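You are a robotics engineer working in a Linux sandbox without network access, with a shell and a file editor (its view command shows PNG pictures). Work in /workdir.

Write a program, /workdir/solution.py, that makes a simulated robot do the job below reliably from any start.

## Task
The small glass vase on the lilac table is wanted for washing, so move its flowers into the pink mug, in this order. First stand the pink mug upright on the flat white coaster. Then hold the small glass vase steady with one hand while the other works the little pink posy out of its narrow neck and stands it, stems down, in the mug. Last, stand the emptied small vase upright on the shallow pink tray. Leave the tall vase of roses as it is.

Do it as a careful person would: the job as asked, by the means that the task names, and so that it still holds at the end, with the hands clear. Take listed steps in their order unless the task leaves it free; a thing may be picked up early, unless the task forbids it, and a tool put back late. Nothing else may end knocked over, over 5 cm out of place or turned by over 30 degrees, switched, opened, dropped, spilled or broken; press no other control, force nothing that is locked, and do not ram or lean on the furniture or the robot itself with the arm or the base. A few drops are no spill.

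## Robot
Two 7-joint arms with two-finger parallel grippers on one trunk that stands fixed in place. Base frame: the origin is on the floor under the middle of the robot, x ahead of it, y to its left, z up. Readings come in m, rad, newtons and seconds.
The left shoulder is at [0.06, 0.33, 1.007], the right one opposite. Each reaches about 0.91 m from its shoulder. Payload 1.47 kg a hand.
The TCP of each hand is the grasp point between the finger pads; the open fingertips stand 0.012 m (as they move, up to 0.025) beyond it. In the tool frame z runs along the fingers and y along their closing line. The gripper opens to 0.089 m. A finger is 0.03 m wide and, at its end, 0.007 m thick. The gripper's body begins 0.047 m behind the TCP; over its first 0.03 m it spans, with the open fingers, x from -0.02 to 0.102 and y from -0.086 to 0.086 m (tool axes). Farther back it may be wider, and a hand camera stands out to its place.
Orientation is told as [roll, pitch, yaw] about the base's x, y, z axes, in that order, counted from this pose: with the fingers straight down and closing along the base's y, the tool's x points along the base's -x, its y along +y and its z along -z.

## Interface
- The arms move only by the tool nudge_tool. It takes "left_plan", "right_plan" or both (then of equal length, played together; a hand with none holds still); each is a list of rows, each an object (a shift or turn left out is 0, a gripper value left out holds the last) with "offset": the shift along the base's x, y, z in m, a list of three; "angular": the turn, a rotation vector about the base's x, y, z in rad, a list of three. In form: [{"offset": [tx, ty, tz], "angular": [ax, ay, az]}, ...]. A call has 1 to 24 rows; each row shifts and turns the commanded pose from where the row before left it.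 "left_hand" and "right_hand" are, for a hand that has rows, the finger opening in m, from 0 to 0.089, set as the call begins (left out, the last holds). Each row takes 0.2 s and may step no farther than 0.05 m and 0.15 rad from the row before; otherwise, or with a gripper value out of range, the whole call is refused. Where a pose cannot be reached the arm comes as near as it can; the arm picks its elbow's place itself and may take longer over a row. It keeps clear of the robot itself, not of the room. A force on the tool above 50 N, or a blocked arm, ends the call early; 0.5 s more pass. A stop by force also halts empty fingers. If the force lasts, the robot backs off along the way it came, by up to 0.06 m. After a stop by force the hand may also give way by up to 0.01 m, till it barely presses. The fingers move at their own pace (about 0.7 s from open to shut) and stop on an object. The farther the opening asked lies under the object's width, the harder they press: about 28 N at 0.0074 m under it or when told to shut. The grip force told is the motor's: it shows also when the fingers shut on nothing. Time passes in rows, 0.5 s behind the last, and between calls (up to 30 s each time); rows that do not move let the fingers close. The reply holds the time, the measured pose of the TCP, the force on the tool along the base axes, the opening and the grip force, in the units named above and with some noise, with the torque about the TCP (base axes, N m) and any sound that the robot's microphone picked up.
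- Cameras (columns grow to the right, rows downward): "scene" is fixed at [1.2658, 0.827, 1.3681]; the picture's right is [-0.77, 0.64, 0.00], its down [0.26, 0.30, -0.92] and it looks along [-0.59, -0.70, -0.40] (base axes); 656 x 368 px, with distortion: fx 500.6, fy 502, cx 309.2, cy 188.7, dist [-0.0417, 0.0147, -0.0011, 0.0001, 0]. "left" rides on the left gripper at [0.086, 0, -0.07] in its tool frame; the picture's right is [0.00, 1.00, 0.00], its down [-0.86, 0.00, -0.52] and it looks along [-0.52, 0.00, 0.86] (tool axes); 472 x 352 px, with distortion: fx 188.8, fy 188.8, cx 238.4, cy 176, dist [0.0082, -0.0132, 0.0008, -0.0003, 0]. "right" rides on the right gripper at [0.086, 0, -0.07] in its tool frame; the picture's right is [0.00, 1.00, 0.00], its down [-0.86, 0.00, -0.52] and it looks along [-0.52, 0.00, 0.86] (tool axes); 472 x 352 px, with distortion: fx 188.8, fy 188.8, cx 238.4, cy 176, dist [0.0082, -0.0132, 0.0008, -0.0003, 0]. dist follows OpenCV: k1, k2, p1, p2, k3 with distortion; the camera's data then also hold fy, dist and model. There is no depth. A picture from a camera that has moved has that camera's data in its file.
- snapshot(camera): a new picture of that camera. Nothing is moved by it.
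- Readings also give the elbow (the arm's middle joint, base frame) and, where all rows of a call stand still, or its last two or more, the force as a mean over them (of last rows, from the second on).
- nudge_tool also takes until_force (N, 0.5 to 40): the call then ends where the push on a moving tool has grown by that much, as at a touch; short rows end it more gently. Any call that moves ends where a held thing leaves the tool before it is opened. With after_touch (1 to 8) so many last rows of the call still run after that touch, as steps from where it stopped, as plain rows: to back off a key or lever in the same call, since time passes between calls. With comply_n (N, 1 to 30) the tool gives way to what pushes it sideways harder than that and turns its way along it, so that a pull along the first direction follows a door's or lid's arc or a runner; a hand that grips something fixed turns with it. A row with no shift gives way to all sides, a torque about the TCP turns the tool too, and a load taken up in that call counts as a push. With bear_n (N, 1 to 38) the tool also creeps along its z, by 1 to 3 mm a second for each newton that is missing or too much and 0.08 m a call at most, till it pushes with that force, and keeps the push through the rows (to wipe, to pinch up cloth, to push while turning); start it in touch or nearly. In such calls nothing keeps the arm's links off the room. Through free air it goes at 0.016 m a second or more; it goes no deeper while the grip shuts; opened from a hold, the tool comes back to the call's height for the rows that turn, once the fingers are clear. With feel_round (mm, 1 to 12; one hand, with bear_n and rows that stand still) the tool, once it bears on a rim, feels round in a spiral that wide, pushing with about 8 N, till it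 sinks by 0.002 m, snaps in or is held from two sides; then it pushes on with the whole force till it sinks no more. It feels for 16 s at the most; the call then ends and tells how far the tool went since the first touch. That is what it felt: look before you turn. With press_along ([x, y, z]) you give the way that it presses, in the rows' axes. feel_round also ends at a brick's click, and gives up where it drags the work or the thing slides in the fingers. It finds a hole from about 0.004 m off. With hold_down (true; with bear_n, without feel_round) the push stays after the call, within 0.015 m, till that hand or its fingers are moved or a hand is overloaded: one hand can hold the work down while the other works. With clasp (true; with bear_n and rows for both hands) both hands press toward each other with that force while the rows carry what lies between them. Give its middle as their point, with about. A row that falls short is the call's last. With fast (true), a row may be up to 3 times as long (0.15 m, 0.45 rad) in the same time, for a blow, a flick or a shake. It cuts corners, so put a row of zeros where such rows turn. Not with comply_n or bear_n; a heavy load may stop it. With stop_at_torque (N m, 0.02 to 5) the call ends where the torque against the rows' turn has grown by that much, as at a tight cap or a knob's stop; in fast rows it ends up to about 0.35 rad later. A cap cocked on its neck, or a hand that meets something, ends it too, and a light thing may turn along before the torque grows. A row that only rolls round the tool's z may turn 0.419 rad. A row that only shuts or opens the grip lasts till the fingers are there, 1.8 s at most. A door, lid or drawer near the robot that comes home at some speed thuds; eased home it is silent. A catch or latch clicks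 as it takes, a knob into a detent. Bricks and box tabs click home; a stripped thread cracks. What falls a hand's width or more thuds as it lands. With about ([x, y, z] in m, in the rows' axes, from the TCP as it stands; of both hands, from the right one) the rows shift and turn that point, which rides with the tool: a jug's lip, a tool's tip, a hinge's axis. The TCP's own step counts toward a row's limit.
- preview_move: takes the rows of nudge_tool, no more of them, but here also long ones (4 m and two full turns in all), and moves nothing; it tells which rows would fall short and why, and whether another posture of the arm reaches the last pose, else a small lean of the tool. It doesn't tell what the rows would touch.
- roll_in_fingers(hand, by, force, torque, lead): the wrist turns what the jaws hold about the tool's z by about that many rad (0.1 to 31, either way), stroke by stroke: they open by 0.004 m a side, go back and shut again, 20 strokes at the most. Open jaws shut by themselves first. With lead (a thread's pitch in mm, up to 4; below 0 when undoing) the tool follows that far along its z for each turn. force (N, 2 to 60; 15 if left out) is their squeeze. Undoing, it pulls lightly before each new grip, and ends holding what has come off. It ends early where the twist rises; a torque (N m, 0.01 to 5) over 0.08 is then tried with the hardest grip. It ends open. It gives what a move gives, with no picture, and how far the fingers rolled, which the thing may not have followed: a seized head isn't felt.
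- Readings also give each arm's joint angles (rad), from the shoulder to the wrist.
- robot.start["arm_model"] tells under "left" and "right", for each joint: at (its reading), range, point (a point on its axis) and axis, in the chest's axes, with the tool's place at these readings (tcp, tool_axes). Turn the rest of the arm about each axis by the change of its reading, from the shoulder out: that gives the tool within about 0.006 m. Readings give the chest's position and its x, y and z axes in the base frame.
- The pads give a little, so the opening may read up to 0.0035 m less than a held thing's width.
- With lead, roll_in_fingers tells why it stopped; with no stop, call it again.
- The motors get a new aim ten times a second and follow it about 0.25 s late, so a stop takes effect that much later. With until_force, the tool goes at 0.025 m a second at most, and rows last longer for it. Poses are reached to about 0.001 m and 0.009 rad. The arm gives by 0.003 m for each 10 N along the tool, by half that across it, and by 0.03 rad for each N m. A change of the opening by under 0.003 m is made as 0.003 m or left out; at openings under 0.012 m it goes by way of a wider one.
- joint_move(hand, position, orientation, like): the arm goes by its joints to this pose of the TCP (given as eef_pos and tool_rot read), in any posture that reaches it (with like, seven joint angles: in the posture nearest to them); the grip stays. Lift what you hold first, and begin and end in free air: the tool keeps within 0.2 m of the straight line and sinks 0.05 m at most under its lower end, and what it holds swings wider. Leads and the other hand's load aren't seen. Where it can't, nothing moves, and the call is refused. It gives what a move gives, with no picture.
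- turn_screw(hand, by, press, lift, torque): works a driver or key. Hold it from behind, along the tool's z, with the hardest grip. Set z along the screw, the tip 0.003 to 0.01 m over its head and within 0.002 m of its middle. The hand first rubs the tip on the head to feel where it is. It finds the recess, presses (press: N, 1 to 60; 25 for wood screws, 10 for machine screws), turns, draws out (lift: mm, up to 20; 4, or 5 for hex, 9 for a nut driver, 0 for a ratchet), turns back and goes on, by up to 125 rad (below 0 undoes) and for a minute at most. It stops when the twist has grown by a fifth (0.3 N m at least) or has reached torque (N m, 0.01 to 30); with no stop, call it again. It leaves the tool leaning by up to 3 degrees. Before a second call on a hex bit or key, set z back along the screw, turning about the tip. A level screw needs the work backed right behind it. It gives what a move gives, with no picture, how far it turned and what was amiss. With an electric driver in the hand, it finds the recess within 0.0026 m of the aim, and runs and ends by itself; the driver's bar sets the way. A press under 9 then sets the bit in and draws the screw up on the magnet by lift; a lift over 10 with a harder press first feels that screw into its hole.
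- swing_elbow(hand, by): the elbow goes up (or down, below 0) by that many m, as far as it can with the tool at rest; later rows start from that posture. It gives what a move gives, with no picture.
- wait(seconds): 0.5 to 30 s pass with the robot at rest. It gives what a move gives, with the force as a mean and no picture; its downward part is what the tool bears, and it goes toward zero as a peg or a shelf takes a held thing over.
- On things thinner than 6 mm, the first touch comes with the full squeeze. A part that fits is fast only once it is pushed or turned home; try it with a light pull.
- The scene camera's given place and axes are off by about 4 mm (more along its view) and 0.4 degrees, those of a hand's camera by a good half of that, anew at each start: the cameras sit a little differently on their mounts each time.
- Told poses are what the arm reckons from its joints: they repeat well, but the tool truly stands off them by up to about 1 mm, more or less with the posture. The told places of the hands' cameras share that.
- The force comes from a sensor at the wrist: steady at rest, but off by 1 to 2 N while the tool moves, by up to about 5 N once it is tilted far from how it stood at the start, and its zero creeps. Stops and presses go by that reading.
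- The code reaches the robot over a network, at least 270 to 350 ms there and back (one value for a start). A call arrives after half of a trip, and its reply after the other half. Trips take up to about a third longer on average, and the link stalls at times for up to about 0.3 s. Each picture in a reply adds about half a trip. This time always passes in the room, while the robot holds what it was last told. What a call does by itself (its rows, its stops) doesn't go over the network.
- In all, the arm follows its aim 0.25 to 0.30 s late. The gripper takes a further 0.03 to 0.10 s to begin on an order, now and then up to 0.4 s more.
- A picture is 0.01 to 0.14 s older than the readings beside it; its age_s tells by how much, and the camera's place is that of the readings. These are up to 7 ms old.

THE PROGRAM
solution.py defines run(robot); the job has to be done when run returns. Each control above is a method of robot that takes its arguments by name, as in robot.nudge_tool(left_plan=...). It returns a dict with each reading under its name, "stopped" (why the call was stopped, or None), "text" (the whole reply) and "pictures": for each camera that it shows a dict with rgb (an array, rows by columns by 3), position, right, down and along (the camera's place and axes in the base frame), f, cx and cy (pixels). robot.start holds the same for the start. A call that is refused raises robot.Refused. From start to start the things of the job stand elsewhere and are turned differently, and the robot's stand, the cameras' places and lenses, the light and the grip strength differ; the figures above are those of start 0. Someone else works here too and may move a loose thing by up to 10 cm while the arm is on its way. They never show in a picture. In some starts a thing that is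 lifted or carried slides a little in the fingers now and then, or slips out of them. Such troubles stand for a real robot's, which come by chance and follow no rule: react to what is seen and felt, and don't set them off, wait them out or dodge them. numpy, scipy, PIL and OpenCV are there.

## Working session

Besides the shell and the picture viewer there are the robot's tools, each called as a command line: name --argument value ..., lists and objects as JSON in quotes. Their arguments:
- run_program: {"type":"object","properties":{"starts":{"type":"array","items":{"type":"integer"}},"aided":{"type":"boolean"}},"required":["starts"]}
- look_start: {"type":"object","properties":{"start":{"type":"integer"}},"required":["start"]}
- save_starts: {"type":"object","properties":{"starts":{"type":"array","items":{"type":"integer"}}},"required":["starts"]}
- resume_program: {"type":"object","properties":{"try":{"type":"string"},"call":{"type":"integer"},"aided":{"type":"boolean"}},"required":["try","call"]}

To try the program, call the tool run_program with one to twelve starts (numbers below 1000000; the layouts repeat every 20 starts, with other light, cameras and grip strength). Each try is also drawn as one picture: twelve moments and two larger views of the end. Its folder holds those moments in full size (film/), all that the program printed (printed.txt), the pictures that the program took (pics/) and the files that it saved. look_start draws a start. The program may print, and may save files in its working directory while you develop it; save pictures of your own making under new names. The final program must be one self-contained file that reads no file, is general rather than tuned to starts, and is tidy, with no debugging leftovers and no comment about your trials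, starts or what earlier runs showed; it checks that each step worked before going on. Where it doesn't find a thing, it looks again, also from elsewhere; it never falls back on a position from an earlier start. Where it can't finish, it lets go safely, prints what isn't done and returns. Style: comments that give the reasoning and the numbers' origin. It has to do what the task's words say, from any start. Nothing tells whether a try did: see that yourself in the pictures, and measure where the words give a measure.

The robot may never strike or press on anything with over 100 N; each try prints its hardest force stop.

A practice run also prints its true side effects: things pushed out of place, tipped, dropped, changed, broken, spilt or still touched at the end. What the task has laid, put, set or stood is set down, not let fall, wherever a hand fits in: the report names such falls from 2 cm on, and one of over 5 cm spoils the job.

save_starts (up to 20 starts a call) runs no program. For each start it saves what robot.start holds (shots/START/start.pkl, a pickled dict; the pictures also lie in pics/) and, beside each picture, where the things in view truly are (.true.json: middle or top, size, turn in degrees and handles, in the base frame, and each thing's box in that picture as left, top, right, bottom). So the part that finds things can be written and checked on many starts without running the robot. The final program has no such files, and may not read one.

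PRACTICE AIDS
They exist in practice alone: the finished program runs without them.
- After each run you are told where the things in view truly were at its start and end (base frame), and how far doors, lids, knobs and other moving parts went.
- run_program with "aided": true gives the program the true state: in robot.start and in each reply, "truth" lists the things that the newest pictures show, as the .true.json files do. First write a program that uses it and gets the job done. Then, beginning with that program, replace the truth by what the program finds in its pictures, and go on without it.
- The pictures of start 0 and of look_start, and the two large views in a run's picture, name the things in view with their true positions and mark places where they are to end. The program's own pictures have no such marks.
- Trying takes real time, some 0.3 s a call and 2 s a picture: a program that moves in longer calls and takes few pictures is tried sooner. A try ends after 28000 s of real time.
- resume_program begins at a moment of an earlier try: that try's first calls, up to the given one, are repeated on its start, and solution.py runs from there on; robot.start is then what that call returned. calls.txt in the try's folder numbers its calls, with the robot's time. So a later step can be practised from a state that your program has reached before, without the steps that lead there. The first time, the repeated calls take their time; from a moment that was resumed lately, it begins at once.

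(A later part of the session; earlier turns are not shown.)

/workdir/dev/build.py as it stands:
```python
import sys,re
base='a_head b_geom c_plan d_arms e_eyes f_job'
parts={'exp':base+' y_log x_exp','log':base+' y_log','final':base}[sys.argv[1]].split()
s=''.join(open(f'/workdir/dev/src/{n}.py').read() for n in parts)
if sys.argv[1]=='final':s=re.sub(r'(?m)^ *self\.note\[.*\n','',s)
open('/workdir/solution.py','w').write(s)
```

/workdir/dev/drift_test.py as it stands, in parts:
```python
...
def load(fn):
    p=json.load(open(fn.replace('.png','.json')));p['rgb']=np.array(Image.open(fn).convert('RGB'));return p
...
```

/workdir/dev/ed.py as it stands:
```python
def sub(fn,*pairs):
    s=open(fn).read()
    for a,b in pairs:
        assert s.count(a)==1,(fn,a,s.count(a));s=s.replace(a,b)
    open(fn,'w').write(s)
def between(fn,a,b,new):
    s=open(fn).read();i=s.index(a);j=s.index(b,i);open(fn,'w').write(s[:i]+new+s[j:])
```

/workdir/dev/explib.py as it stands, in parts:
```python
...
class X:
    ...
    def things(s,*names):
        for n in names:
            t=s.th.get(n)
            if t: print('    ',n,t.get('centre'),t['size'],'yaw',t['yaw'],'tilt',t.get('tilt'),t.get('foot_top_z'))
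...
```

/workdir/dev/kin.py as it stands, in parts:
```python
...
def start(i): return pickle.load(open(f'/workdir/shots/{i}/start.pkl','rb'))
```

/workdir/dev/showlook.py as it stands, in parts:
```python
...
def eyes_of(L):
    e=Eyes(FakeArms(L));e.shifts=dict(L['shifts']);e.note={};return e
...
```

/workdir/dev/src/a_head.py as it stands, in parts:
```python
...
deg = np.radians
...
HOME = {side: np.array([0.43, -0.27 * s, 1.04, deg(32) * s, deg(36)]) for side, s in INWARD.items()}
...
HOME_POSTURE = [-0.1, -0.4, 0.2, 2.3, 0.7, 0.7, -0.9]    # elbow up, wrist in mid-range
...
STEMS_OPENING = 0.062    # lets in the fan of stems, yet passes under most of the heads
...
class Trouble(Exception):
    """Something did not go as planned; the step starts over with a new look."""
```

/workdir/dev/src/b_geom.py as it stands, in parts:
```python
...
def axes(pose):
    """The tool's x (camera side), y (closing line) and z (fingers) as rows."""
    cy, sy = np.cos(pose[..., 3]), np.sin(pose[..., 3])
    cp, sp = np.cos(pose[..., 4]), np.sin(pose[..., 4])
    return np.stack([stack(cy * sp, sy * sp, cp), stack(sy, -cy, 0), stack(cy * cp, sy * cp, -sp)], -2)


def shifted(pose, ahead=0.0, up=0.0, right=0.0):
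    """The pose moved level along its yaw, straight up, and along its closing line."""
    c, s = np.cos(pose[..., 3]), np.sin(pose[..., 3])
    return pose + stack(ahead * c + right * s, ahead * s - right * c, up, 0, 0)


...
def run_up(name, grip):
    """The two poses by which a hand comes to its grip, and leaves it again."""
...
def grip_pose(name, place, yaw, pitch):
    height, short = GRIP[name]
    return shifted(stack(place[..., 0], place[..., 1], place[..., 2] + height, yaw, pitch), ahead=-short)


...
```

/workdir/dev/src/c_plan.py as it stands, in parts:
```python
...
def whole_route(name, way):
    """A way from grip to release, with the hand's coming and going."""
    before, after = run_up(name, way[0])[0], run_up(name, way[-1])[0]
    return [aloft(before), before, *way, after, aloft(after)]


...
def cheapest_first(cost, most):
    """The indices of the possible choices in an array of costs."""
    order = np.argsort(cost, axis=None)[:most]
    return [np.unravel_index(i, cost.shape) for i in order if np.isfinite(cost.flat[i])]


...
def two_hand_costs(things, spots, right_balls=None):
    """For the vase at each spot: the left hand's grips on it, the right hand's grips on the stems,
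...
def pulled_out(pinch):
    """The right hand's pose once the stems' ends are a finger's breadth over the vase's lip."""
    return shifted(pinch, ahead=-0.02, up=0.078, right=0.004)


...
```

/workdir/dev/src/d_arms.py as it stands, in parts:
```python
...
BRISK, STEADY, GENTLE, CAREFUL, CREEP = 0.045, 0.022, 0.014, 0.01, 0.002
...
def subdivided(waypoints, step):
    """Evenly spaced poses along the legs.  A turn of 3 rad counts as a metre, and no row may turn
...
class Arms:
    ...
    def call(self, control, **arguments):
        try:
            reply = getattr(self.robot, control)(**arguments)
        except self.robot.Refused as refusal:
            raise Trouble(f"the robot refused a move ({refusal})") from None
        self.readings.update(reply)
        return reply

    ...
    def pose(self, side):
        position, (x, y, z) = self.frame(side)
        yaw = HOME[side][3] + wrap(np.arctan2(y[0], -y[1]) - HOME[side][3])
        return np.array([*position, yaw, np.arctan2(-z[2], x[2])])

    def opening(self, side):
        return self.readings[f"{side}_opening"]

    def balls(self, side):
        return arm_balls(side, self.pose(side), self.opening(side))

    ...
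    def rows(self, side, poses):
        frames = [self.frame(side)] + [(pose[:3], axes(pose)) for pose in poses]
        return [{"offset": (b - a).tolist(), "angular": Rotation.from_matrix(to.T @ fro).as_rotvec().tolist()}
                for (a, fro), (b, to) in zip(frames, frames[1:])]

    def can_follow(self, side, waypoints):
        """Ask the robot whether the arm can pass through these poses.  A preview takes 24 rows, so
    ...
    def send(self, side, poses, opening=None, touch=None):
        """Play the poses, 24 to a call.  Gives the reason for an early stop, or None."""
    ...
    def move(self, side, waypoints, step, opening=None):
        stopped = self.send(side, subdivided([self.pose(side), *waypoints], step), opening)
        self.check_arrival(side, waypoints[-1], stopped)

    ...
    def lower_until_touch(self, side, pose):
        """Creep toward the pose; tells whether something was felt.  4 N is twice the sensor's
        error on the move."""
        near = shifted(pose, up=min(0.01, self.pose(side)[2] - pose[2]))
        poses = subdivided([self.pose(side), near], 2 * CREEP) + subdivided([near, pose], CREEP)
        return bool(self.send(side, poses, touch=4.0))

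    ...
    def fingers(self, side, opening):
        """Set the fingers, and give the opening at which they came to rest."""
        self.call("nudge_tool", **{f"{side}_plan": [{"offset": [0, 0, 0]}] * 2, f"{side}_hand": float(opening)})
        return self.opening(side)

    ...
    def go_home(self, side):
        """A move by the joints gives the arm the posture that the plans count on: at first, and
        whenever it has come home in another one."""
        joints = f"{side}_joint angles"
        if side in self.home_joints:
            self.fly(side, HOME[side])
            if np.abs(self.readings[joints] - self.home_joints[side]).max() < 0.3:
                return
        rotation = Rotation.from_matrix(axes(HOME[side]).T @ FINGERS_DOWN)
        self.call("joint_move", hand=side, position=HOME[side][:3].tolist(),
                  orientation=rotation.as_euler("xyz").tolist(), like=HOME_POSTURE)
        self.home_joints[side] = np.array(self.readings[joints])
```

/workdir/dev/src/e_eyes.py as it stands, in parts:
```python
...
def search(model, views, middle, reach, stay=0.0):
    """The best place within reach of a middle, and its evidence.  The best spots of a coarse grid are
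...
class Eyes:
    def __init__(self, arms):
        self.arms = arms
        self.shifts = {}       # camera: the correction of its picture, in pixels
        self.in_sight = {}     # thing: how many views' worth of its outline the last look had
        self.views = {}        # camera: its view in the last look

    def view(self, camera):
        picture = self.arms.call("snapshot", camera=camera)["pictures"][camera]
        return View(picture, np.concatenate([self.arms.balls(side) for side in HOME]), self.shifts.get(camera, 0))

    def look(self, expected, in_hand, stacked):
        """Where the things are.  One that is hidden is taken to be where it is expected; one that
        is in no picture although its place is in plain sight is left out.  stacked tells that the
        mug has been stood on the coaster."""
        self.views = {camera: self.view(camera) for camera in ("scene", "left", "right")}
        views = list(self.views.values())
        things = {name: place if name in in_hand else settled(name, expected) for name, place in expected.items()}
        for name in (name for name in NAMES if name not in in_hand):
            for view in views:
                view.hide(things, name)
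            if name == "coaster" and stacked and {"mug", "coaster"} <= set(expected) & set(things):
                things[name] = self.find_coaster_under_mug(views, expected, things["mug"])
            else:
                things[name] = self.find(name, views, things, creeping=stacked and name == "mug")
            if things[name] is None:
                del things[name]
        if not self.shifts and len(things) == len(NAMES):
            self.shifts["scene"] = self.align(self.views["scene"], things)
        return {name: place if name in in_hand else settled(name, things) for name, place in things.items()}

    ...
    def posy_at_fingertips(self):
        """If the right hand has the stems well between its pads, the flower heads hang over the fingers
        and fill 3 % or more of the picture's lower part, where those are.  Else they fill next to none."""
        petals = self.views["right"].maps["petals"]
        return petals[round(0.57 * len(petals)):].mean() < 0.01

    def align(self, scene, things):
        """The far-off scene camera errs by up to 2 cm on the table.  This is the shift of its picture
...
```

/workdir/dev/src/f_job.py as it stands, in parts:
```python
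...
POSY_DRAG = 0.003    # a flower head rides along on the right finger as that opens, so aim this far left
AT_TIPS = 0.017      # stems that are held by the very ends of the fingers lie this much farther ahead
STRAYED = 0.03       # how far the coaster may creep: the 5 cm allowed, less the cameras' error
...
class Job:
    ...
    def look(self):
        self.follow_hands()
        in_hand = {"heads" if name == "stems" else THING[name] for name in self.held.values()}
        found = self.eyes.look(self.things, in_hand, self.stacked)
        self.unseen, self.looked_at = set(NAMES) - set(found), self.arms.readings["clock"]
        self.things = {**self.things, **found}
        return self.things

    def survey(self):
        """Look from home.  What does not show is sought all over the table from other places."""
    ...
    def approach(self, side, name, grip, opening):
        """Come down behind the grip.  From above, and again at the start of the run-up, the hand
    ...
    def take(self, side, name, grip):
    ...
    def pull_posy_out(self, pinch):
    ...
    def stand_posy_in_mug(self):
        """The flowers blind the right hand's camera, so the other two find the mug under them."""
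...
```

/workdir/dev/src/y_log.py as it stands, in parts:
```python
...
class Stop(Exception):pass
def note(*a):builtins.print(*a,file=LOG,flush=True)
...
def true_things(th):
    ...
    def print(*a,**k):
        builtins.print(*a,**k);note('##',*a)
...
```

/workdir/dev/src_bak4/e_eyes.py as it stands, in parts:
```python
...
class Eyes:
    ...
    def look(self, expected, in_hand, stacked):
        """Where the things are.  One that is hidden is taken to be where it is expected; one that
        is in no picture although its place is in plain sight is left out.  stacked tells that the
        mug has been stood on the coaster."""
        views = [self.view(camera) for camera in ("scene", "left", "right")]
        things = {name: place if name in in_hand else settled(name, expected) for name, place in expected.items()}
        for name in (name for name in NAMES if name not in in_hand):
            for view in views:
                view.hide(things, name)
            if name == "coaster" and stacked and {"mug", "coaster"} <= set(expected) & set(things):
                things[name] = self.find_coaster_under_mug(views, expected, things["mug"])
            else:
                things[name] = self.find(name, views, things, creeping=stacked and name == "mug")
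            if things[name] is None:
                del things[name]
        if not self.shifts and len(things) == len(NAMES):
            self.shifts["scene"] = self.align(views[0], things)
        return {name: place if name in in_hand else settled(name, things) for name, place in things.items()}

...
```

```bash
cd /workdir/dev; cat > /tmp/e.py <<'EOF'
import sys; sys.path.insert(0,'/workdir/dev')
from ed import *
sub('src/d_arms.py',("""        self.call("joint_move", hand=side, position=HOME[side][:3].tolist(),
                  orientation=rotation.as_euler("xyz").tolist(), like=HOME_POSTURE)
        self.home_joints[side] = np.array(self.readings[joints])
""","""        for _ in range(6):
            with suppress(Trouble):
                self.call("joint_move", hand=side, position=HOME[side][:3].tolist(),
                          orientation=rotation.as_euler("xyz").tolist(), like=HOME_POSTURE)
                self.home_joints[side] = np.array(self.readings[joints])
                return
            # The robot's search for a way may fail; from a little higher up it is a new search.
            self.move(side, [shifted(self.pose(side), up=0.01)], BRISK)
        raise Trouble(f"the {side} arm finds no way home")
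"""))
EOF
python /tmp/e.py; cat > src/x_exp.py <<'EOF'

def _run(robot):
    job=Job(robot);A=job.arms
    job.things={k:np.array(v) for k,v in {'heads': [0.8, 0.07, 0.875, 0.0], 'mug': [0.858, -0.13, 0.765, 0.404], 'vase': [0.786, 0.077, 0.76, 0.163], 'tray': [0.647, 0.11, 0.761, 1.559], 'coaster': [0.868, -0.126, 0.761, 0.934]}.items()}
    job.eyes.shifts={'scene':np.array([-2.6,3.15])}
    job.held={'left':'vase'};job.at_grip=dict(job.held);job.turn={'left':0.};job.way_back={'left':[],'right':[]}
    job.stacked=True;job.looked_at=125.9;job.seat=job.things['mug']
    note('joints',np.round(A.readings['right_joint angles'],2))
    A.go_home('right')
    note('joints',np.round(A.readings['right_joint angles'],2))
    job.pull_posy_out(grip_pose('stems',job.things['vase'],deg(58),0.))
    job.stand_posy_in_mug()
    note('## tips',job.eyes.posy_at_fingertips())
    job.look();A.call('wait',seconds=3);job.look()
EOF
python build.py exp
```

```text
(no output)
```

resume_program --try "038_start110" --call 86 --aided true

```text
start 110: the program ran to its end; ended at 146 s after 6 calls; force stops 0; side effects: bud vase is still touched; picture: runs/042_start110/film.png
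truly, at the start (base frame, m): mug middle [0.541, -0.06, 0.808], turned -80.0 degrees; coaster middle [0.874, -0.125, 0.763], turned 53.0 degrees; small glass vase middle [0.75, -0.06, 0.795], turned -90.0 degrees; pink posy middle [0.75, -0.066, 0.835], turned -90.0 degrees; staff mug top [0.538, -0.042, 0.768], turned -80.0 degrees; nib drying tray middle [0.65, 0.12, 0.768], turned -90.0 degrees
truly, at the end (base frame, m): mug middle [0.866, -0.123, 0.812], turned 27.0 degrees; coaster middle [0.862, -0.124, 0.763], turned 57.0 degrees; small glass vase middle [0.786, 0.075, 0.796], turned -100.0 degrees; pink posy middle [0.8, 0.065, 0.837], turned -103.0 degrees; staff mug top [0.85, -0.132, 0.772], turned 27.0 degrees; nib drying tray middle [0.65, 0.12, 0.768], turned -90.0 degrees
CRASH
```

```bash
cd /workdir/dev; cat ../runs/042_start110/log.txt | sed -E 's/ (coa)\[[^]]*\] y-?[0-9]+ t[01]\b//g'| cut -c1-220
```

```text
start  mug[872 -125 813] y25 t0 vase[786 75 797] y-100 t3 posy[800 65 837] y-103 t23 tray[650 120 768] y-90 t1
joints [-2.74  0.96  2.78  2.94  0.37  0.29 -0.82]
1 138s go_home r (430 -271 1040 y32 p36) o89 F[0, 0, 0] mug[869 -124 813] y26 t0
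joints [-0.25 -0.9   0.22  2.84  1.22  0.69 -1.4 ]
2 142s pull_posy_out/approach r (744 10 1000 y58 p-0) o62 F[0, 0, 1]
3 144s pull_posy_out/approach r (743 10 842 y58 p0) o62 F[0, 0, 1] mug[866 -123 812] y27 t0 REL(f83 s17 u-5) t23
   snap 
look 0  h 1,12 m 0,-4 v* -1,3 t -1,-18 BAD c -2,-8
Traceback (most recent call last):
  File "solution.py", line 1511, in run
    try:_run(robot)
        ~~~~^^^^^^^
  File "solution.py", line 1528, in _run
    job.pull_posy_out(grip_pose('stems',job.things['vase'],deg(58),0.))
    ~~~~~~~~~~~~~~~~~^^^^^^^^^^^^^^^^^^^^^^^^^^^^^^^^^^^^^^^^^^^^^^^^^^
  File "solution.py", line 1354, in pull_posy_out
    pinch = self.approach("right", "stems", pinch, STEMS_OPENING)
  File "solution.py", line 1165, in approach
    raise Trouble(f"the {thing} is not as it was")
<run_path>.Trouble: the vase is not as it was
## CRASH
END coaster drift 6 mug-coa 15 posy tilt 23 posy-mug 191 vase-tray 143 vase tilt 3
```

```bash
cd /workdir/dev; sed -i "s/job.turn={'left':0.}/job.turn={'left':0.163-A.pose('left')[3]}/; s/    job.pull_posy_out/    job.follow_hands();job.pull_posy_out/" src/x_exp.py; python build.py exp
```

```text
(no output)
```

resume_program --try "038_start110" --call 86 --aided true

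```text
start 110: the program ran to its end; ended at 186 s after 26 calls; force stops 0; side effects: bud vase is still touched; picture: runs/043_start110/film.png
truly, at the start (base frame, m): mug middle [0.541, -0.06, 0.808], turned -80.0 degrees; coaster middle [0.874, -0.125, 0.763], turned 53.0 degrees; small glass vase middle [0.75, -0.06, 0.795], turned -90.0 degrees; pink posy middle [0.75, -0.066, 0.835], turned -90.0 degrees; staff mug top [0.538, -0.042, 0.768], turned -80.0 degrees; nib drying tray middle [0.65, 0.12, 0.768], turned -90.0 degrees
truly, at the end (base frame, m): mug middle [0.852, -0.114, 0.812], turned 29.0 degrees; coaster middle [0.849, -0.114, 0.763], turned 59.0 degrees; small glass vase middle [0.786, 0.075, 0.796], turned -102.0 degrees; pink posy middle [0.83, -0.147, 0.859], turned -50.0 degrees; staff mug top [0.836, -0.122, 0.772], turned 29.0 degrees; nib drying tray middle [0.65, 0.12, 0.768], turned -90.0 degrees
```

```bash
cd /workdir/dev; cat ../runs/043_start110/log.txt | sed -E 's/ (coa)\[[^]]*\] y-?[0-9]+ t[01]\b//g'| cut -c1-220
```

```text
start  mug[872 -125 813] y25 t0 vase[786 75 797] y-100 t3 posy[800 65 837] y-103 t23 tray[650 120 768] y-90 t1
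joints [-2.74  0.96  2.78  2.94  0.37  0.29 -0.82]
1 138s go_home r (430 -271 1040 y32 p36) o89 F[0, 0, 0] mug[869 -124 813] y26 t0
joints [-0.25 -0.9   0.22  2.84  1.22  0.69 -1.4 ]
2 142s pull_posy_out/approach r (744 10 1000 y58 p-0) o62 F[0, 0, 1]
3 144s pull_posy_out/approach r (743 9 842 y58 p0) o62 F[0, 0, 0] REL(f83 s17 u-5) t23
   snap  mug[866 -123 812] y28 t0
   snap 
look 0  h 1,12 m 1,-4 v* -1,3 t -1,-18 BAD c -2,-9
7 150s pull_posy_out r (793 91 845 y58 p-0) o62 F[0, 0, 0] posy[803 87 845] y-50 t29 REL(f4 s5 u0) t29
8 152s pull_posy_out/fingers r (794 90 847 y58 p-0) o38 F[3, -1, 1] mug[863 -121 812] y28 t0 vase[786 77 797] y-100 t8 posy[803 95 849] y-66 t35 REL(f12 s-1 u2) t35
9 157s pull_posy_out/carry r (784 72 922 y58 p-0) o36 F[0, 0, 0] mug[859 -117 812] y29 t0 vase[786 75 796] y-102 t2 posy[795 82 924] y-69 t14 REL(f18 s-1 u2) t14
10 160s stand_posy_in_mug/carry r (845 -141 956 y43 p-0) o34 F[0, 0, 0] posy[858 -135 958] y-83 t15 REL(f17 s-0 u2) t15
   snap  mug[856 -116 813] y28 t0
look 1  h* -7,-0 m 2,-6 v* -1,3 t -6,-19 BAD c -2,-10
14 166s release_posy/carry r (808 -152 878 y43 p0) o34 F[1, 1, 0] mug[851 -114 812] y29 t0 posy[824 -143 880] y-84 t1 REL(f21 s-1 u2) t1
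15 168s release_posy/fingers r (808 -152 878 y43 p0) o55 F[0, 0, 0] posy[825 -145 874] y-85 t5 REL(f21 s2 u-4) t5
16 169s release_posy/fingers r (808 -152 878 y43 p0) o89 F[0, 0, 0] posy[832 -161 876] y-70 t22 REL(f14 s17 u-2) t22
17 172s release_posy/straddle r (808 -152 848 y43 p0) o89 F[0, 0, 0] posy[830 -148 859] y-50 t35 REL(f19 s6 u11) t35
18 175s leave/let_go r (738 -217 849 y43 p0) o89 F[0, 0, 0] REL(f116 s6 u11) t35
19 178s leave/go_home r (431 -270 1040 y32 p36) o89 F[0, 0, 0]
## tips True
look 2  h -31,-13 BAD m -0,-4 v* -1,3 t -3,2 c -4,-9 -5°
look 3  h -31,-14 BAD m -0,-3 v* -1,3 t -3,2 c -4,-8 -5°
END coaster drift 22 mug-coa 16 posy tilt 35 posy-mug 24 vase-tray 143 vase tilt 2
```

```bash
cd /workdir/dev; cat inhand.py; cat showlook.py
```

```text
exec(open('showlook.py').read().split("if __name__")[0])
S=pickle.load(open('posylooks.pkl','rb'));R=[]
for L in S:
    e=eyes_of(L);views=[e.view(c) for c in('scene','left','right')];p=e.arms.pose('right');A=axes(p)[[2,1],:2]
    things=dict(L['got']);t=L['truth']['pink posy'];a=deg(t['yaw'])
    c=A@(np.array(t['centre'][:2])-0.006*np.array([np.cos(a),np.sin(a)])-p[:2])*1000
    for v in views:v.hide(things,'heads')
    ex=shifted(p,ahead=0.008,up=HEADS_ABOVE_FOOT-GRIP['stems'][0]+0.008)[:4]
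    q,ev=search('heads',views,ex,0.04,0.01);h=A@(q-p[:4])[:2]*1000
    m=views[2].maps['petals'];rows=m.sum(1)
    R.append((c[0]+0.7*t['tilt'],'%-11s f%3.0f t%2d z%3.0f est(%3.0f %3.0f) ev%.2f share %.3f low %.3f'%(L['id'],c[0],t['tilt'],1000*(t['centre'][2]-p[2]),*h,ev,m.mean(),m[200:].mean())))
for r in sorted(R):print(r[1])
import sys,pickle,numpy as np,cv2,re
src=''.join(open(f'/workdir/dev/src/{n}.py').read() for n in 'a_head b_geom c_plan d_arms e_eyes'.split())
exec(src)
ylog=open('/workdir/dev/src/y_log.py').read()
exec(ylog[ylog.index('def true_things'):ylog.index('def absorb')])
class FakeArms(Arms):
    def __init__(s,L):s.L=L;s.readings=L['readings']
    def call(s,c,camera):return {'pictures':{camera:s.L['pics'][camera]}}
def eyes_of(L):
    e=Eyes(FakeArms(L));e.shifts=dict(L['shifts']);e.note={};return e
def draw(L,scale=1.3):
    e=eyes_of(L);ims=[]
    T=true_things(L['truth']) if len(L['truth'])>=5 else {}
    for c in('scene','left','right'):
        v=e.view(c);im=cv2.resize(v.picture['rgb'][...,::-1].copy(),None,fx=scale,fy=scale)
        for things,col in((T,(0,255,0)),(L['got'],(0,0,255))):
            for n,p in things.items():
                for pts,_,con,_ in OUTLINES[n][:1]:
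                    u,w,d=v.project(placed(with_radius(pts[:,:3],0),p)[...,:3])
                    for a,b,z in zip(u,w,d):
                        if z>0.02:cv2.circle(im,(int(a*scale),int(b*scale)),1,col,-1)
        ims.append(im)
    h=max(i.shape[0] for i in ims)
    return np.hstack([np.pad(i,((0,h-i.shape[0]),(0,0),(0,0))) for i in ims])
if __name__=='__main__':
    Ls=pickle.load(open(f'/workdir/runs/{sys.argv[1]}/looks.pkl','rb'))
    cv2.imwrite('/workdir/dev/v.png',np.vstack([draw(Ls[int(i)],1.15) for i in sys.argv[2:]]))
```

```bash
cd /workdir/dev; export OMP_NUM_THREADS=1; cat > inhand2.py <<'EOF'
exec(open('showlook.py').read().split("if __name__")[0])
S=pickle.load(open('posylooks.pkl','rb'));R=[]
L=pickle.load(open('/workdir/runs/043_start110/looks.pkl','rb'))[1];L['id']='043_110';S.append(L)
ims=[]
for L in S:
    e=eyes_of(L);v=e.view('right');p=e.arms.pose('right');A=axes(p)[[2,1],:2]
    t=L['truth']['pink posy'];a=deg(t['yaw'])
    c=A@(np.array(t['centre'][:2])-0.006*np.array([np.cos(a),np.sin(a)])-p[:2])*1000
    m=v.maps['petals'][:,120:360];m=m*(m>.5);rows=np.cumsum(m.sum(1));rows/=rows[-1]
    q=[np.searchsorted(rows,x) for x in(.05,.5,.9,.98)]
    R.append((c[0],'%-11s f%3.0f t%2d z%3.0f o%2.0f rows %s share %.3f low %.3f'%(L['id'],c[0],t['tilt'],1000*(t['centre'][2]-p[2]),1000*e.arms.opening('right'),q,m.mean(),v.maps['petals'][200:].mean()),v.picture['rgb']))
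R.sort(key=lambda r:r[0])
for r in R:print(r[1].replace('np.int64',''))
pick=[R[i][2] for i in(0,len(R)//3,2*len(R)//3,-5,-4,-3,-2,-1)]
cv2.imwrite('v.png',np.vstack([np.hstack(pick[:4]),np.hstack(pick[4:])])[...,::-1])
EOF
python inhand2.py
```

```text
033_83:12   f  4 t 5 z  9 o16 rows [(123), (176), (227), (246)] share 0.197 low 0.076
029_51:13   f  5 t 4 z  1 o29 rows [(134), (208), (291), (314)] share 0.318 low 0.212
033_83:11   f  5 t 5 z  8 o16 rows [(126), (180), (232), (250)] share 0.188 low 0.085
029_51:14   f  6 t 4 z  1 o29 rows [(135), (212), (292), (314)] share 0.303 low 0.208
033_71:16   f  6 t 1 z  7 o18 rows [(118), (189), (270), (292)] share 0.317 low 0.163
033_71:15   f  6 t 2 z  5 o18 rows [(120), (186), (263), (287)] share 0.318 low 0.155
038_98:12   f  6 t 5 z  7 o18 rows [(133), (204), (285), (309)] share 0.303 low 0.197
038_92:12   f  7 t 7 z -3 o33 rows [(136), (183), (245), (280)] share 0.174 low 0.072
029_63:10   f  7 t 5 z  9 o17 rows [(114), (163), (213), (231)] share 0.180 low 0.045
033_73:31   f  7 t 7 z 11 o16 rows [(111), (161), (210), (226)] share 0.178 low 0.038
033_73:32   f  7 t 6 z 12 o16 rows [(111), (164), (211), (226)] share 0.159 low 0.033
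029_50:14   f  7 t 6 z -3 o33 rows [(135), (181), (238), (265)] share 0.152 low 0.061
029_55:18   f  7 t 3 z -3 o33 rows [(142), (191), (260), (286)] share 0.142 low 0.073
033_77:15   f  7 t 4 z -2 o33 rows [(141), (189), (253), (278)] share 0.161 low 0.074
036_80:16   f  7 t 4 z -1 o32 rows [(136), (181), (239), (270)] share 0.145 low 0.055
038_96:12   f  8 t 4 z  5 o23 rows [(131), (187), (252), (273)] share 0.216 low 0.102
033_77:14   f  8 t 4 z -2 o33 rows [(142), (190), (253), (280)] share 0.160 low 0.074
029_50:13   f  8 t 6 z -3 o33 rows [(135), (179), (239), (271)] share 0.160 low 0.059
029_55:17   f  8 t 3 z -3 o33 rows [(139), (189), (257), (285)] share 0.164 low 0.075
038_87:8    f  8 t 7 z 11 o16 rows [(114), (166), (213), (229)] share 0.176 low 0.042
035_84:12   f  8 t 5 z -3 o33 rows [(141), (186), (245), (268)] share 0.148 low 0.062
035_89:12   f  8 t 7 z -1 o32 rows [(135), (177), (233), (263)] share 0.153 low 0.055
029_63:9    f  8 t 6 z  9 o17 rows [(114), (165), (216), (236)] share 0.168 low 0.052
029_44:14   f  8 t 4 z -2 o33 rows [(138), (183), (241), (263)] share 0.143 low 0.056
033_75:17   f  8 t 3 z -2 o33 rows [(134), (185), (253), (280)] share 0.159 low 0.069
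029_52:16   f  8 t 4 z -1 o32 rows [(141), (185), (246), (274)] share 0.144 low 0.061
029_46:17   f  8 t 3 z  8 o18 rows [(124), (183), (249), (271)] share 0.237 low 0.106
029_44:13   f  8 t 4 z -3 o33 rows [(138), (182), (243), (274)] share 0.159 low 0.063
028_45:9    f  8 t 4 z -3 o33 rows [(137), (190), (264), (299)] share 0.189 low 0.093
029_56:17   f  8 t 5 z  1 o31 rows [(138), (181), (244), (271)] share 0.135 low 0.057
036_99:12   f  8 t 5 z -3 o33 rows [(139), (187), (253), (282)] share 0.183 low 0.082
036_95:16   f  9 t 3 z -3 o33 rows [(142), (189), (253), (283)] share 0.141 low 0.065
029_46:16   f  9 t 5 z  7 o18 rows [(123), (184), (249), (272)] share 0.243 low 0.110
035_86:12   f  9 t 4 z -2 o33 rows [(144), (189), (249), (276)] share 0.150 low 0.068
033_75:16   f  9 t 3 z -2 o33 rows [(137), (184), (249), (280)] share 0.166 low 0.069
029_60:15   f  9 t 3 z -3 o33 rows [(144), (194), (263), (291)] share 0.154 low 0.081
038_103:12  f  9 t 3 z  7 o18 rows [(134), (189), (250), (275)] share 0.209 low 0.103
029_52:17   f  9 t 3 z -1 o32 rows [(140), (185), (246), (275)] share 0.144 low 0.061
035_82:12   f  9 t 6 z -3 o32 rows [(143), (192), (261), (289)] share 0.157 low 0.082
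029_56:16   f  9 t 5 z  1 o31 rows [(137), (179), (237), (268)] share 0.121 low 0.046
036_94:20   f  9 t 4 z  7 o18 rows [(113), (178), (251), (272)] share 0.259 low 0.108
033_64:13   f  9 t 7 z  2 o27 rows [(134), (187), (249), (273)] share 0.202 low 0.099
029_60:14   f  9 t 3 z -3 o33 rows [(143), (192), (262), (289)] share 0.176 low 0.090
038_85:8    f  9 t 5 z -2 o32 rows [(141), (188), (253), (282)] share 0.160 low 0.074
033_66:14   f  9 t 4 z -3 o33 rows [(133), (180), (245), (274)] share 0.167 low 0.067
028_45:10   f  9 t 4 z -3 o33 rows [(138), (190), (262), (290)] share 0.177 low 0.085
033_64:14   f 10 t 7 z  3 o27 rows [(133), (188), (249), (272)] share 0.200 low 0.096
033_66:13   f 10 t 4 z -4 o33 rows [(133), (179), (243), (277)] share 0.172 low 0.067
028_47:9    f 10 t 7 z -1 o34 rows [(136), (179), (221), (235)] share 0.147 low 0.057
033_78:14   f 10 t 1 z -3 o33 rows [(131), (182), (255), (284)] share 0.202 low 0.084
036_90:12   f 10 t 1 z -3 o33 rows [(138), (192), (275), (310)] share 0.222 low 0.116
038_114:16  f 10 t 8 z  0 o34 rows [(139), (180), (222), (234)] share 0.129 low 0.048
028_47:10   f 10 t 8 z -0 o34 rows [(137), (179), (219), (233)] share 0.127 low 0.044
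033_78:15   f 10 t 1 z -3 o33 rows [(131), (183), (255), (281)] share 0.183 low 0.075
036_97:12   f 11 t 2 z -3 o33 rows [(137), (185), (251), (276)] share 0.145 low 0.062
038_81:14   f 11 t 8 z -1 o35 rows [(139), (181), (222), (236)] share 0.128 low 0.049
038_88:12   f 12 t 8 z  6 o22 rows [(127), (181), (244), (264)] share 0.190 low 0.079
028_54:13   f 12 t12 z -1 o32 rows [(132), (171), (222), (241)] share 0.134 low 0.040
036_93:8    f 12 t 9 z  1 o32 rows [(136), (176), (214), (228)] share 0.110 low 0.033
033_70:18   f 13 t 3 z  6 o18 rows [(116), (164), (215), (236)] share 0.151 low 0.044
028_54:14   f 13 t12 z  4 o29 rows [(122), (163), (216), (232)] share 0.137 low 0.030
033_70:17   f 13 t 3 z  5 o18 rows [(115), (163), (213), (234)] share 0.161 low 0.042
029_41:9    f 13 t 4 z  6 o18 rows [(117), (161), (221), (240)] share 0.124 low 0.037
029_41:10   f 14 t 4 z  6 o18 rows [(118), (161), (220), (240)] share 0.108 low 0.031
036_91:12   f 16 t 9 z -0 o30 rows [(129), (172), (220), (241)] share 0.122 low 0.043
043_110     f 17 t15 z  3 o34 rows [(122), (161), (190), (201)] share 0.120 low 0.004
028_48:18   f 23 t18 z  8 o17 rows [(96), (137), (166), (179)] share 0.104 low 0.002
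028_48:19   f 24 t18 z  8 o17 rows [(95), (136), (165), (177)] share 0.111 low 0.001
038_110:15  f 25 t22 z  6 o16 rows [(109), (147), (183), (198)] share 0.107 low 0.002
```

View /workdir/dev/v.png

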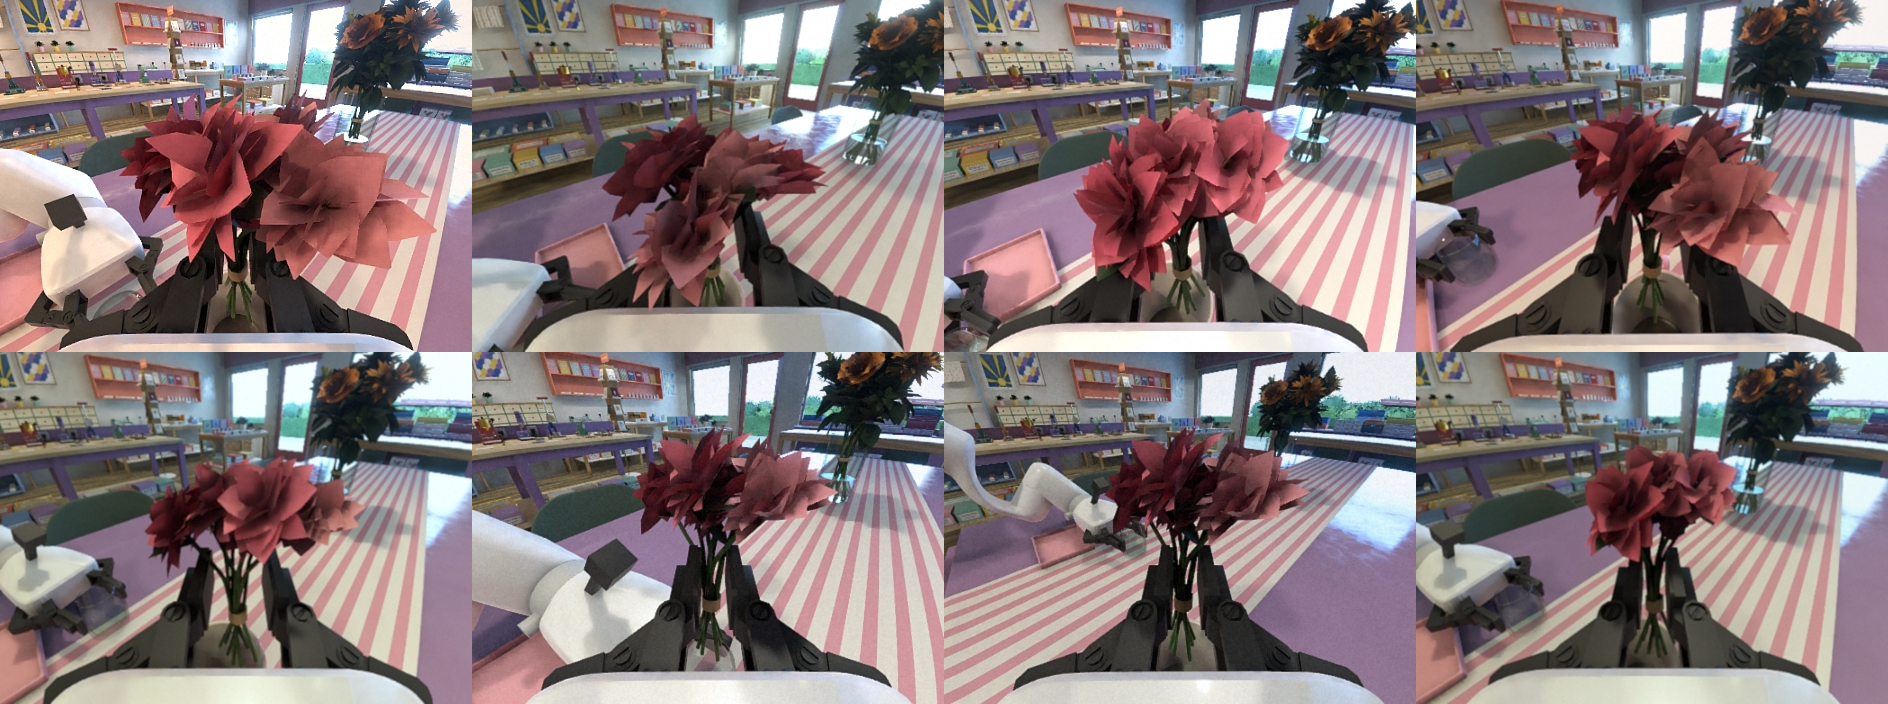

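```bash
cd /workdir/dev; sed -i 's/^AT_TIPS = 0.017      #/AT_TIPS = 0.01       #/' src/f_job.py; grep -n AT_TIPS src/f_job.py; python build.py exp
```

```text
10:AT_TIPS = 0.01       # stems that are held by the very ends of the fingers lie this much farther ahead
369:        release = shifted(over_rim, ahead=-POSY_SPRING - AT_TIPS * self.eyes.posy_at_fingertips(), right=-POSY_DRAG)
```

resume_program --try "038_start110" --call 86 --aided true

```text
start 110: the program ran to its end; ended at 188 s after 27 calls; force stops 0; side effects: bud vase is still touched; picture: runs/044_start110/film.png
truly, at the start (base frame, m): mug middle [0.541, -0.06, 0.808], turned -80.0 degrees; coaster middle [0.874, -0.125, 0.763], turned 53.0 degrees; small glass vase middle [0.75, -0.06, 0.795], turned -90.0 degrees; pink posy middle [0.75, -0.066, 0.835], turned -90.0 degrees; staff mug top [0.538, -0.042, 0.768], turned -80.0 degrees; nib drying tray middle [0.65, 0.12, 0.768], turned -90.0 degrees
truly, at the end (base frame, m): mug middle [0.848, -0.113, 0.812], turned 29.0 degrees; coaster middle [0.845, -0.114, 0.763], turned 58.0 degrees; small glass vase middle [0.787, 0.075, 0.796], turned -101.0 degrees; pink posy middle [0.847, -0.122, 0.839], turned -68.0 degrees; staff mug top [0.832, -0.122, 0.772], turned 29.0 degrees; nib drying tray middle [0.65, 0.12, 0.768], turned -90.0 degrees
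```

resume_program --try "038_start110" --call 86 --aided true

```text
start 110: the program ran to its end; ended at 154 s after 9 calls; force stops 0; side effects: bud vase is still touched; picture: runs/045_start110/film.png
truly, at the start (base frame, m): mug middle [0.541, -0.06, 0.808], turned -80.0 degrees; coaster middle [0.874, -0.125, 0.763], turned 53.0 degrees; small glass vase middle [0.75, -0.06, 0.795], turned -90.0 degrees; pink posy middle [0.75, -0.066, 0.835], turned -90.0 degrees; staff mug top [0.538, -0.042, 0.768], turned -80.0 degrees; nib drying tray middle [0.65, 0.12, 0.768], turned -90.0 degrees
truly, at the end (base frame, m): mug middle [0.86, -0.122, 0.813], turned 24.0 degrees; coaster middle [0.856, -0.122, 0.763], turned 54.0 degrees; small glass vase middle [0.786, 0.075, 0.796], turned -101.0 degrees; pink posy middle [1.059, 0.171, 0.831], turned 165.0 degrees; staff mug top [0.843, -0.129, 0.772], turned 24.0 degrees; nib drying tray middle [0.65, 0.12, 0.768], turned -90.0 degrees
CRASH
```

```bash
cd /workdir/dev; for n in 044 045; do cat ../runs/${n}_start110/log.txt | sed -E 's/ (coa)\[[^]]*\] y-?[0-9]+ t[01]\b//g'| cut -c1-200 | grep -E "REL|END|##|go_home|look"; done
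```

```text
1 138s go_home r (430 -271 1040 y32 p36) o89 F[0, 0, 0] mug[869 -124 813] y26 t0
3 145s pull_posy_out/approach r (743 11 841 y58 p-0) o62 F[0, 0, 0] mug[863 -121 812] y29 t0 REL(f82 s19 u-4) t23
look 0  h 3,12 m 1,-6 v* -1,3 t -1,2 c -1,-10
7 151s pull_posy_out r (793 90 845 y58 p-0) o62 F[0, 0, 0] mug[860 -118 813] y28 t0 posy[804 86 845] y-50 t28 REL(f4 s5 u-0) t28
8 154s pull_posy_out/fingers r (794 90 846 y58 p0) o35 F[1, -2, 2] vase[786 76 797] y-100 t6 posy[802 96 850] y-61 t35 REL(f12 s-1 u4) t35
10 159s pull_posy_out/carry r (786 71 923 y58 p0) o13 F[0, 0, 0] posy[806 93 928] y-31 t18 REL(f29 s-0 u5) t18
11 163s stand_posy_in_mug/carry r (840 -141 956 y43 p-0) o13 F[0, 1, 0] mug[853 -113 813] y26 t0 posy[866 -125 961] y-46 t17 REL(f29 s-0 u5) t17
look 1  h* -20,-10 m 2,-6 v* -1,3 t -3,1 c -2,-10
15 168s release_posy/carry r (809 -143 877 y43 p-0) o13 F[1, 1, 0] mug[847 -114 812] y29 t0 posy[835 -127 882] y-46 t17 REL(f29 s0 u5) t17
16 170s release_posy/fingers r (809 -143 877 y43 p0) o55 F[0, 0, 1] posy[843 -123 853] y-73 t28 REL(f41 s3 u-24) t28
17 172s release_posy/fingers r (809 -143 877 y43 p0) o89 F[0, 0, 0] posy[848 -122 839] y-68 t4 REL(f45 s5 u-38) t4
18 174s release_posy/straddle r (808 -142 848 y43 p0) o89 F[0, 0, 1] REL(f45 s7 u-9) t4
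19 177s leave/let_go r (739 -208 849 y43 p0) o89 F[0, 0, 0] REL(f141 s6 u-9) t4
20 180s leave/go_home r (429 -270 1040 y32 p36) o89 F[0, 0, 1]
## tips True
look 2  h -13,-4 m -1,-2 v* -2,3 t -3,1 c -4,-6
look 3  h -12,-4 m -1,-1 v* -2,3 t -2,2 c -4,-5
END coaster drift 25 mug-coa 16 posy tilt 4 posy-mug 16 vase-tray 144 vase tilt 3
1 138s go_home r (430 -271 1040 y32 p36) o89 F[0, 0, 0] mug[869 -126 812] y25 t0
3 144s pull_posy_out/approach r (743 9 842 y58 p-0) o62 F[0, 0, 0] REL(f83 s17 u-5) t23
look 0  h 1,13 m 1,-4 v* -1,3 t -1,-18 BAD c -2,-8
7 149s pull_posy_out r (794 91 845 y58 p-0) o62 F[0, 0, 0] mug[863 -125 812] y25 t0 posy[805 87 846] y-50 t30 REL(f4 s6 u1) t30
8 151s pull_posy_out/fingers r (794 91 846 y57 p-0) o18 F[-1, 0, 3] vase[786 76 797] y-101 t7 posy[810 105 854] y-37 t41 REL(f21 s0 u8) t41
## CRASH
END coaster drift 12 mug-coa 15 posy tilt 126 posy-mug 338 vase-tray 143 vase tilt 4
```

```bash
cd /workdir/dev; cat ../runs/045_start110/log.txt | sed -E 's/ (coa)\[[^]]*\] y-?[0-9]+ t[01]\b//g'| cut -c1-240 | tail -22; ls ../runs/045_start110/film
```

```text
joints [-0.25 -0.9   0.22  2.84  1.22  0.69 -1.4 ]
2 141s pull_posy_out/approach r (743 10 1000 y58 p0) o62 F[0, 0, 0] mug[866 -126 812] y26 t0
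3 144s pull_posy_out/approach r (743 9 842 y58 p-0) o62 F[0, 0, 0] REL(f83 s17 u-5) t23
look 0  h 1,13 m 1,-4 v* -1,3 t -1,-18 BAD c -2,-8
7 149s pull_posy_out r (794 91 845 y58 p-0) o62 F[0, 0, 0] mug[863 -125 812] y25 t0 posy[805 87 846] y-50 t30 REL(f4 s6 u1) t30
8 151s pull_posy_out/fingers r (794 91 846 y57 p-0) o18 F[-1, 0, 3] vase[786 76 797] y-101 t7 posy[810 105 854] y-37 t41 REL(f21 s0 u8) t41
9 154s pull_posy_out/carry r (786 71 882 y58 p0) o0 F[0, 0, 0] STOP:stopped in row 13 (right hand): the held thing left the tool; the commanded pose is now the measured one mug[860 -122 812] y24 t0 vase[786 75 796] y-101 t4 posy[1057 131 83
Traceback (most recent call last):
  File "solution.py", line 1511, in run
    try:_run(robot)
        ~~~~^^^^^^^
  File "solution.py", line 1528, in _run
    job.follow_hands();job.pull_posy_out(grip_pose('stems',job.things['vase'],deg(58),0.))
                       ~~~~~~~~~~~~~~~~~^^^^^^^^^^^^^^^^^^^^^^^^^^^^^^^^^^^^^^^^^^^^^^^^^^
  File "solution.py", line 1362, in pull_posy_out
    self.carry("right", [shifted(pinch, ahead=-0.029, up=0.003), shifted(out, up=-0.068), out], 0.006)
    ~~~~~~~~~~^^^^^^^^^^^^^^^^^^^^^^^^^^^^^^^^^^^^^^^^^^^^^^^^^^^^^^^^^^^^^^^^^^^^^^^^^^^^^^^^^^^^^^^^
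  File "solution.py", line 1199, in carry
    raise Trouble(f"the {name} slipped from the {side} hand")
<run_path>.Trouble: the stems slipped from the right hand
## CRASH
END coaster drift 12 mug-coa 15 posy tilt 126 posy-mug 338 vase-tray 143 vase tilt 4
00_130s.png
01_130s.png
02_138s.png
03_138s.png
04_138s.png
05_144s.png
06_144s.png
07_154s.png
08_154s.png
09_154s.png
10_154s.png
11_154s.png
```

```bash
cd /workdir/dev; cat > /tmp/e.py <<'EOF'
import sys; sys.path.insert(0,'/workdir/dev')
from ed import *
sub('src/e_eyes.py',
("""        self.views = {}        # camera: its view in the last look
""",""),
("""        self.views = {camera: self.view(camera) for camera in ("scene", "left", "right")}
        views = list(self.views.values())
""","""        views = [self.view(camera) for camera in ("scene", "left", "right")]
"""),
("self.align(self.views[\"scene\"], things)","self.align(views[0], things)"),
("""self.views["right"].maps["petals"]""","""self.view("right").maps["petals"]"""))
EOF
python /tmp/e.py
cat > src/x_exp.py <<'EOF'

LIMIT=900
def pull_posy_out(job,pinch,rng):
    A=job.arms
    def rel():
        p=A.pose('right');t=TH['pink posy'];a=deg(t['yaw']);r=axes(p)@(np.array(t['centre'])-0.006*np.array([np.cos(a),np.sin(a),0])-p[:3])*1000
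        return r[2],r[1],r[0],t['tilt']
    def st():return 'o%2.0f f%2.0f s%2.0f u%2.0f t%2d'%(1000*A.opening('right'),*rel())
    def go(w,step):
        s=A.send('right',subdivided([A.pose('right'),*w],step))
        if s and A.opening('right')>.004:A.send('right',subdivided([A.pose('right'),w[-1]],step))
        return '!'*bool(s)
    def low():
        m=job.eyes.view('right').maps['petals'];return m[200:].mean()
    out=pulled_out(pinch);back=shifted(pinch,ahead=-0.029,up=0.003)
    for cycle in range(12):
        A.call('snapshot',camera='right')
        f,s,u,t=rel();line='## C pre(f%3.0f s%3.0f t%2d rel%3.0f)'%(f-80,s,t,(TH['pink posy']['yaw']-np.degrees(pinch[3]))%360)
        for k in range(3):
            go([*run_up('stems',pinch)[bool(k):],pinch],CAREFUL);line+=' in[%s]'%st()
            A.fingers('right',0.);line+=' shut[%s]'%st()
            if A.opening('right')<.008:
                note(line,'MISS');A.fingers('right',STEMS_OPENING);line='##      again';continue
            line+=go([back],.006);l=low();line+=' back[%s] low%.3f'%(st(),l)
            if l>=.02 and rel()[0]<16 or k==2:break
            go([shifted(pinch,ahead=-0.04,up=0.)],.006);line+=' more[%s]'%st()
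            A.fingers('right',STEMS_OPENING);line+=' open[%s]'%st()
            note(line);line='##      again'
        line+=go([shifted(out,up=-0.068),shifted(out,up=-0.03)],.006);note(line,'up[%s]'%st())
        if A.opening('right')<.004:return
        go([shifted(out,up=-0.068),back],.008)
        # leave it leaning
        d=rng.uniform(-2.2,2.2);f=rel()[0]/1000
        go([shifted(pinch,ahead=-0.015-f+0.013*np.cos(d),right=0.013*np.sin(d),up=0.002)],.006)
        A.fingers('right',.085)
        go([shifted(A.pose('right'),up=-.005),shifted(run_up('stems',pinch)[0],up=0)],CAREFUL)
        A.move('right',[run_up('stems',pinch)[0]],CAREFUL,STEMS_OPENING)
        if TH['pink posy']['tilt']>50:note('## fell');return
def _run(robot):
    job=Job(robot);A=job.arms;job.survey()
    th=job.things;rng=np.random.default_rng(int(th['vase'][0]*1e6))
    holds,pinches,cost=two_hand_costs(th,th['vase'][None],A.balls('right'))
    for _,i,j in cheapest_first(cost,4):
        hold,pinch=holds[0,i],pinches[0,j]
        if A.can_follow('left',whole_route('vase',[hold])) and A.can_follow('right',whole_route('stems',[pinch])):break
    else:note('## no plan');return
    hold=job.take('left','vase',hold);A.lower_until_touch('left',shifted(hold,up=-.005))
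    pinch=job.approach('right','stems',pinch,STEMS_OPENING)
    pull_posy_out(job,pinch,rng)
EOF
python build.py exp; cat > /tmp/p.py <<'EOF'
exec(open('/workdir/dev/showlook.py').read().split("if __name__")[0])
for s in range(20):
    P=pickle.load(open(f'/workdir/shots/{s}/start.pkl','rb'))
    import json,glob
    th={}
    for f in glob.glob(f'/workdir/shots/{s}/pics/*.true.json'):
        j=json.load(open(f));j=j if isinstance(j,list) else j.get('things',j)
        for t in j:th[t['name']]=t
    T=true_things(th);c=two_hand_costs(T,T['vase'][None])[2].min();print(s,'%.2f'%c,end='; ')
EOF
python /tmp/p.py
```

```text
0 inf; 1 2.27; 2 1.10; 3 1.97; 4 2.20; 5 1.13; 6 inf; 7 1.23; 8 1.17; 9 1.13; 10 1.33; 11 1.33; 12 1.10; 13 inf; 14 1.13; 15 inf; 16 inf; 17 1.37; 18 inf; 19 1.13; 
```

run_program --starts '[2,5,7,8]' --aided true

```text
start 2: the program ran to its end; ended at 219 s after 122 calls; force stops 0; side effects: bud vase is still touched; picture: runs/046_start2/film.png
truly, at the start (base frame, m): mug middle [0.492, -0.012, 0.808], turned 58.0 degrees; coaster middle [0.877, 0.018, 0.763], turned -131.0 degrees; small glass vase middle [0.75, 0.09, 0.795], turned -90.0 degrees; pink posy middle [0.75, 0.084, 0.835], turned -90.0 degrees; staff mug top [0.482, -0.027, 0.768], turned 58.0 degrees; nib drying tray middle [0.65, 0.27, 0.768], turned -90.0 degrees
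truly, at the end (base frame, m): mug middle [0.492, -0.012, 0.808], turned 58.0 degrees; coaster middle [0.877, 0.017, 0.763], turned -130.0 degrees; small glass vase middle [0.751, 0.091, 0.795], turned -89.0 degrees; pink posy middle [0.872, -0.058, 0.826], turned -90.0 degrees; nib drying tray middle [0.65, 0.27, 0.768], turned -90.0 degrees

start 5: the program ran to its end; ended at 101 s after 57 calls; force stops 0; side effects: bud vase is still touched; picture: runs/046_start5/film.png
truly, at the start (base frame, m): mug middle [0.499, -0.074, 0.808], turned 45.0 degrees; coaster middle [0.709, -0.182, 0.764], turned -93.0 degrees; small glass vase middle [0.75, 0.04, 0.795], turned -90.0 degrees; pink posy middle [0.75, 0.034, 0.835], turned -90.0 degrees; staff mug top [0.486, -0.087, 0.768], turned 45.0 degrees; nib drying tray middle [0.65, 0.22, 0.768], turned -90.0 degrees
truly, at the end (base frame, m): mug middle [0.499, -0.074, 0.808], turned 45.0 degrees; coaster middle [0.709, -0.182, 0.764], turned -93.0 degrees; small glass vase middle [0.748, 0.034, 0.796], turned -91.0 degrees; pink posy middle [0.903, 0.23, 0.825], turned 50.0 degrees; nib drying tray middle [0.65, 0.22, 0.768], turned -90.0 degrees

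start 7: the program ran to its end; ended at 225 s after 120 calls; force stops 0; side effects: bud vase is still touched; posy is still touched; picture: runs/046_start7/film.png
truly, at the start (base frame, m): mug middle [0.551, -0.084, 0.808], turned 126.0 degrees; coaster middle [0.709, -0.182, 0.764], turned -92.0 degrees; small glass vase middle [0.75, 0.04, 0.795], turned -90.0 degrees; pink posy middle [0.75, 0.034, 0.835], turned -90.0 degrees; staff mug top [0.561, -0.098, 0.768], turned 126.0 degrees; nib drying tray middle [0.65, 0.22, 0.768], turned -90.0 degrees
truly, at the end (base frame, m): mug middle [0.551, -0.084, 0.808], turned 126.0 degrees; coaster middle [0.709, -0.182, 0.764], turned -92.0 degrees; small glass vase middle [0.746, 0.045, 0.799], turned -86.0 degrees; pink posy middle [0.756, -0.014, 0.905], turned -18.0 degrees; staff mug top [0.561, -0.098, 0.768], turned 126.0 degrees

start 8: the program ran to its end; ended at 94 s after 50 calls; force stops 0; side effects: bud vase tipped; bud vase is still touched; runner is still touched; picture: runs/046_start8/film.png
truly, at the start (base frame, m): mug middle [0.498, 0.118, 0.808], turned -155.0 degrees; coaster middle [0.674, -0.084, 0.764], turned 89.0 degrees; small glass vase middle [0.75, 0.14, 0.795], turned -90.0 degrees; pink posy middle [0.75, 0.134, 0.835], turned -90.0 degrees; staff mug top [0.514, 0.126, 0.768], turned -155.0 degrees; nib drying tray middle [0.65, 0.32, 0.768], turned -90.0 degrees
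truly, at the end (base frame, m): mug middle [0.498, 0.118, 0.808], turned -155.0 degrees; coaster middle [0.674, -0.084, 0.764], turned 89.0 degrees; small glass vase middle [0.749, 0.142, 0.798], turned -86.0 degrees; pink posy middle [0.795, 0.077, 0.793], turned -53.0 degrees; nib drying tray middle [0.65, 0.32, 0.768], turned -90.0 degrees
```

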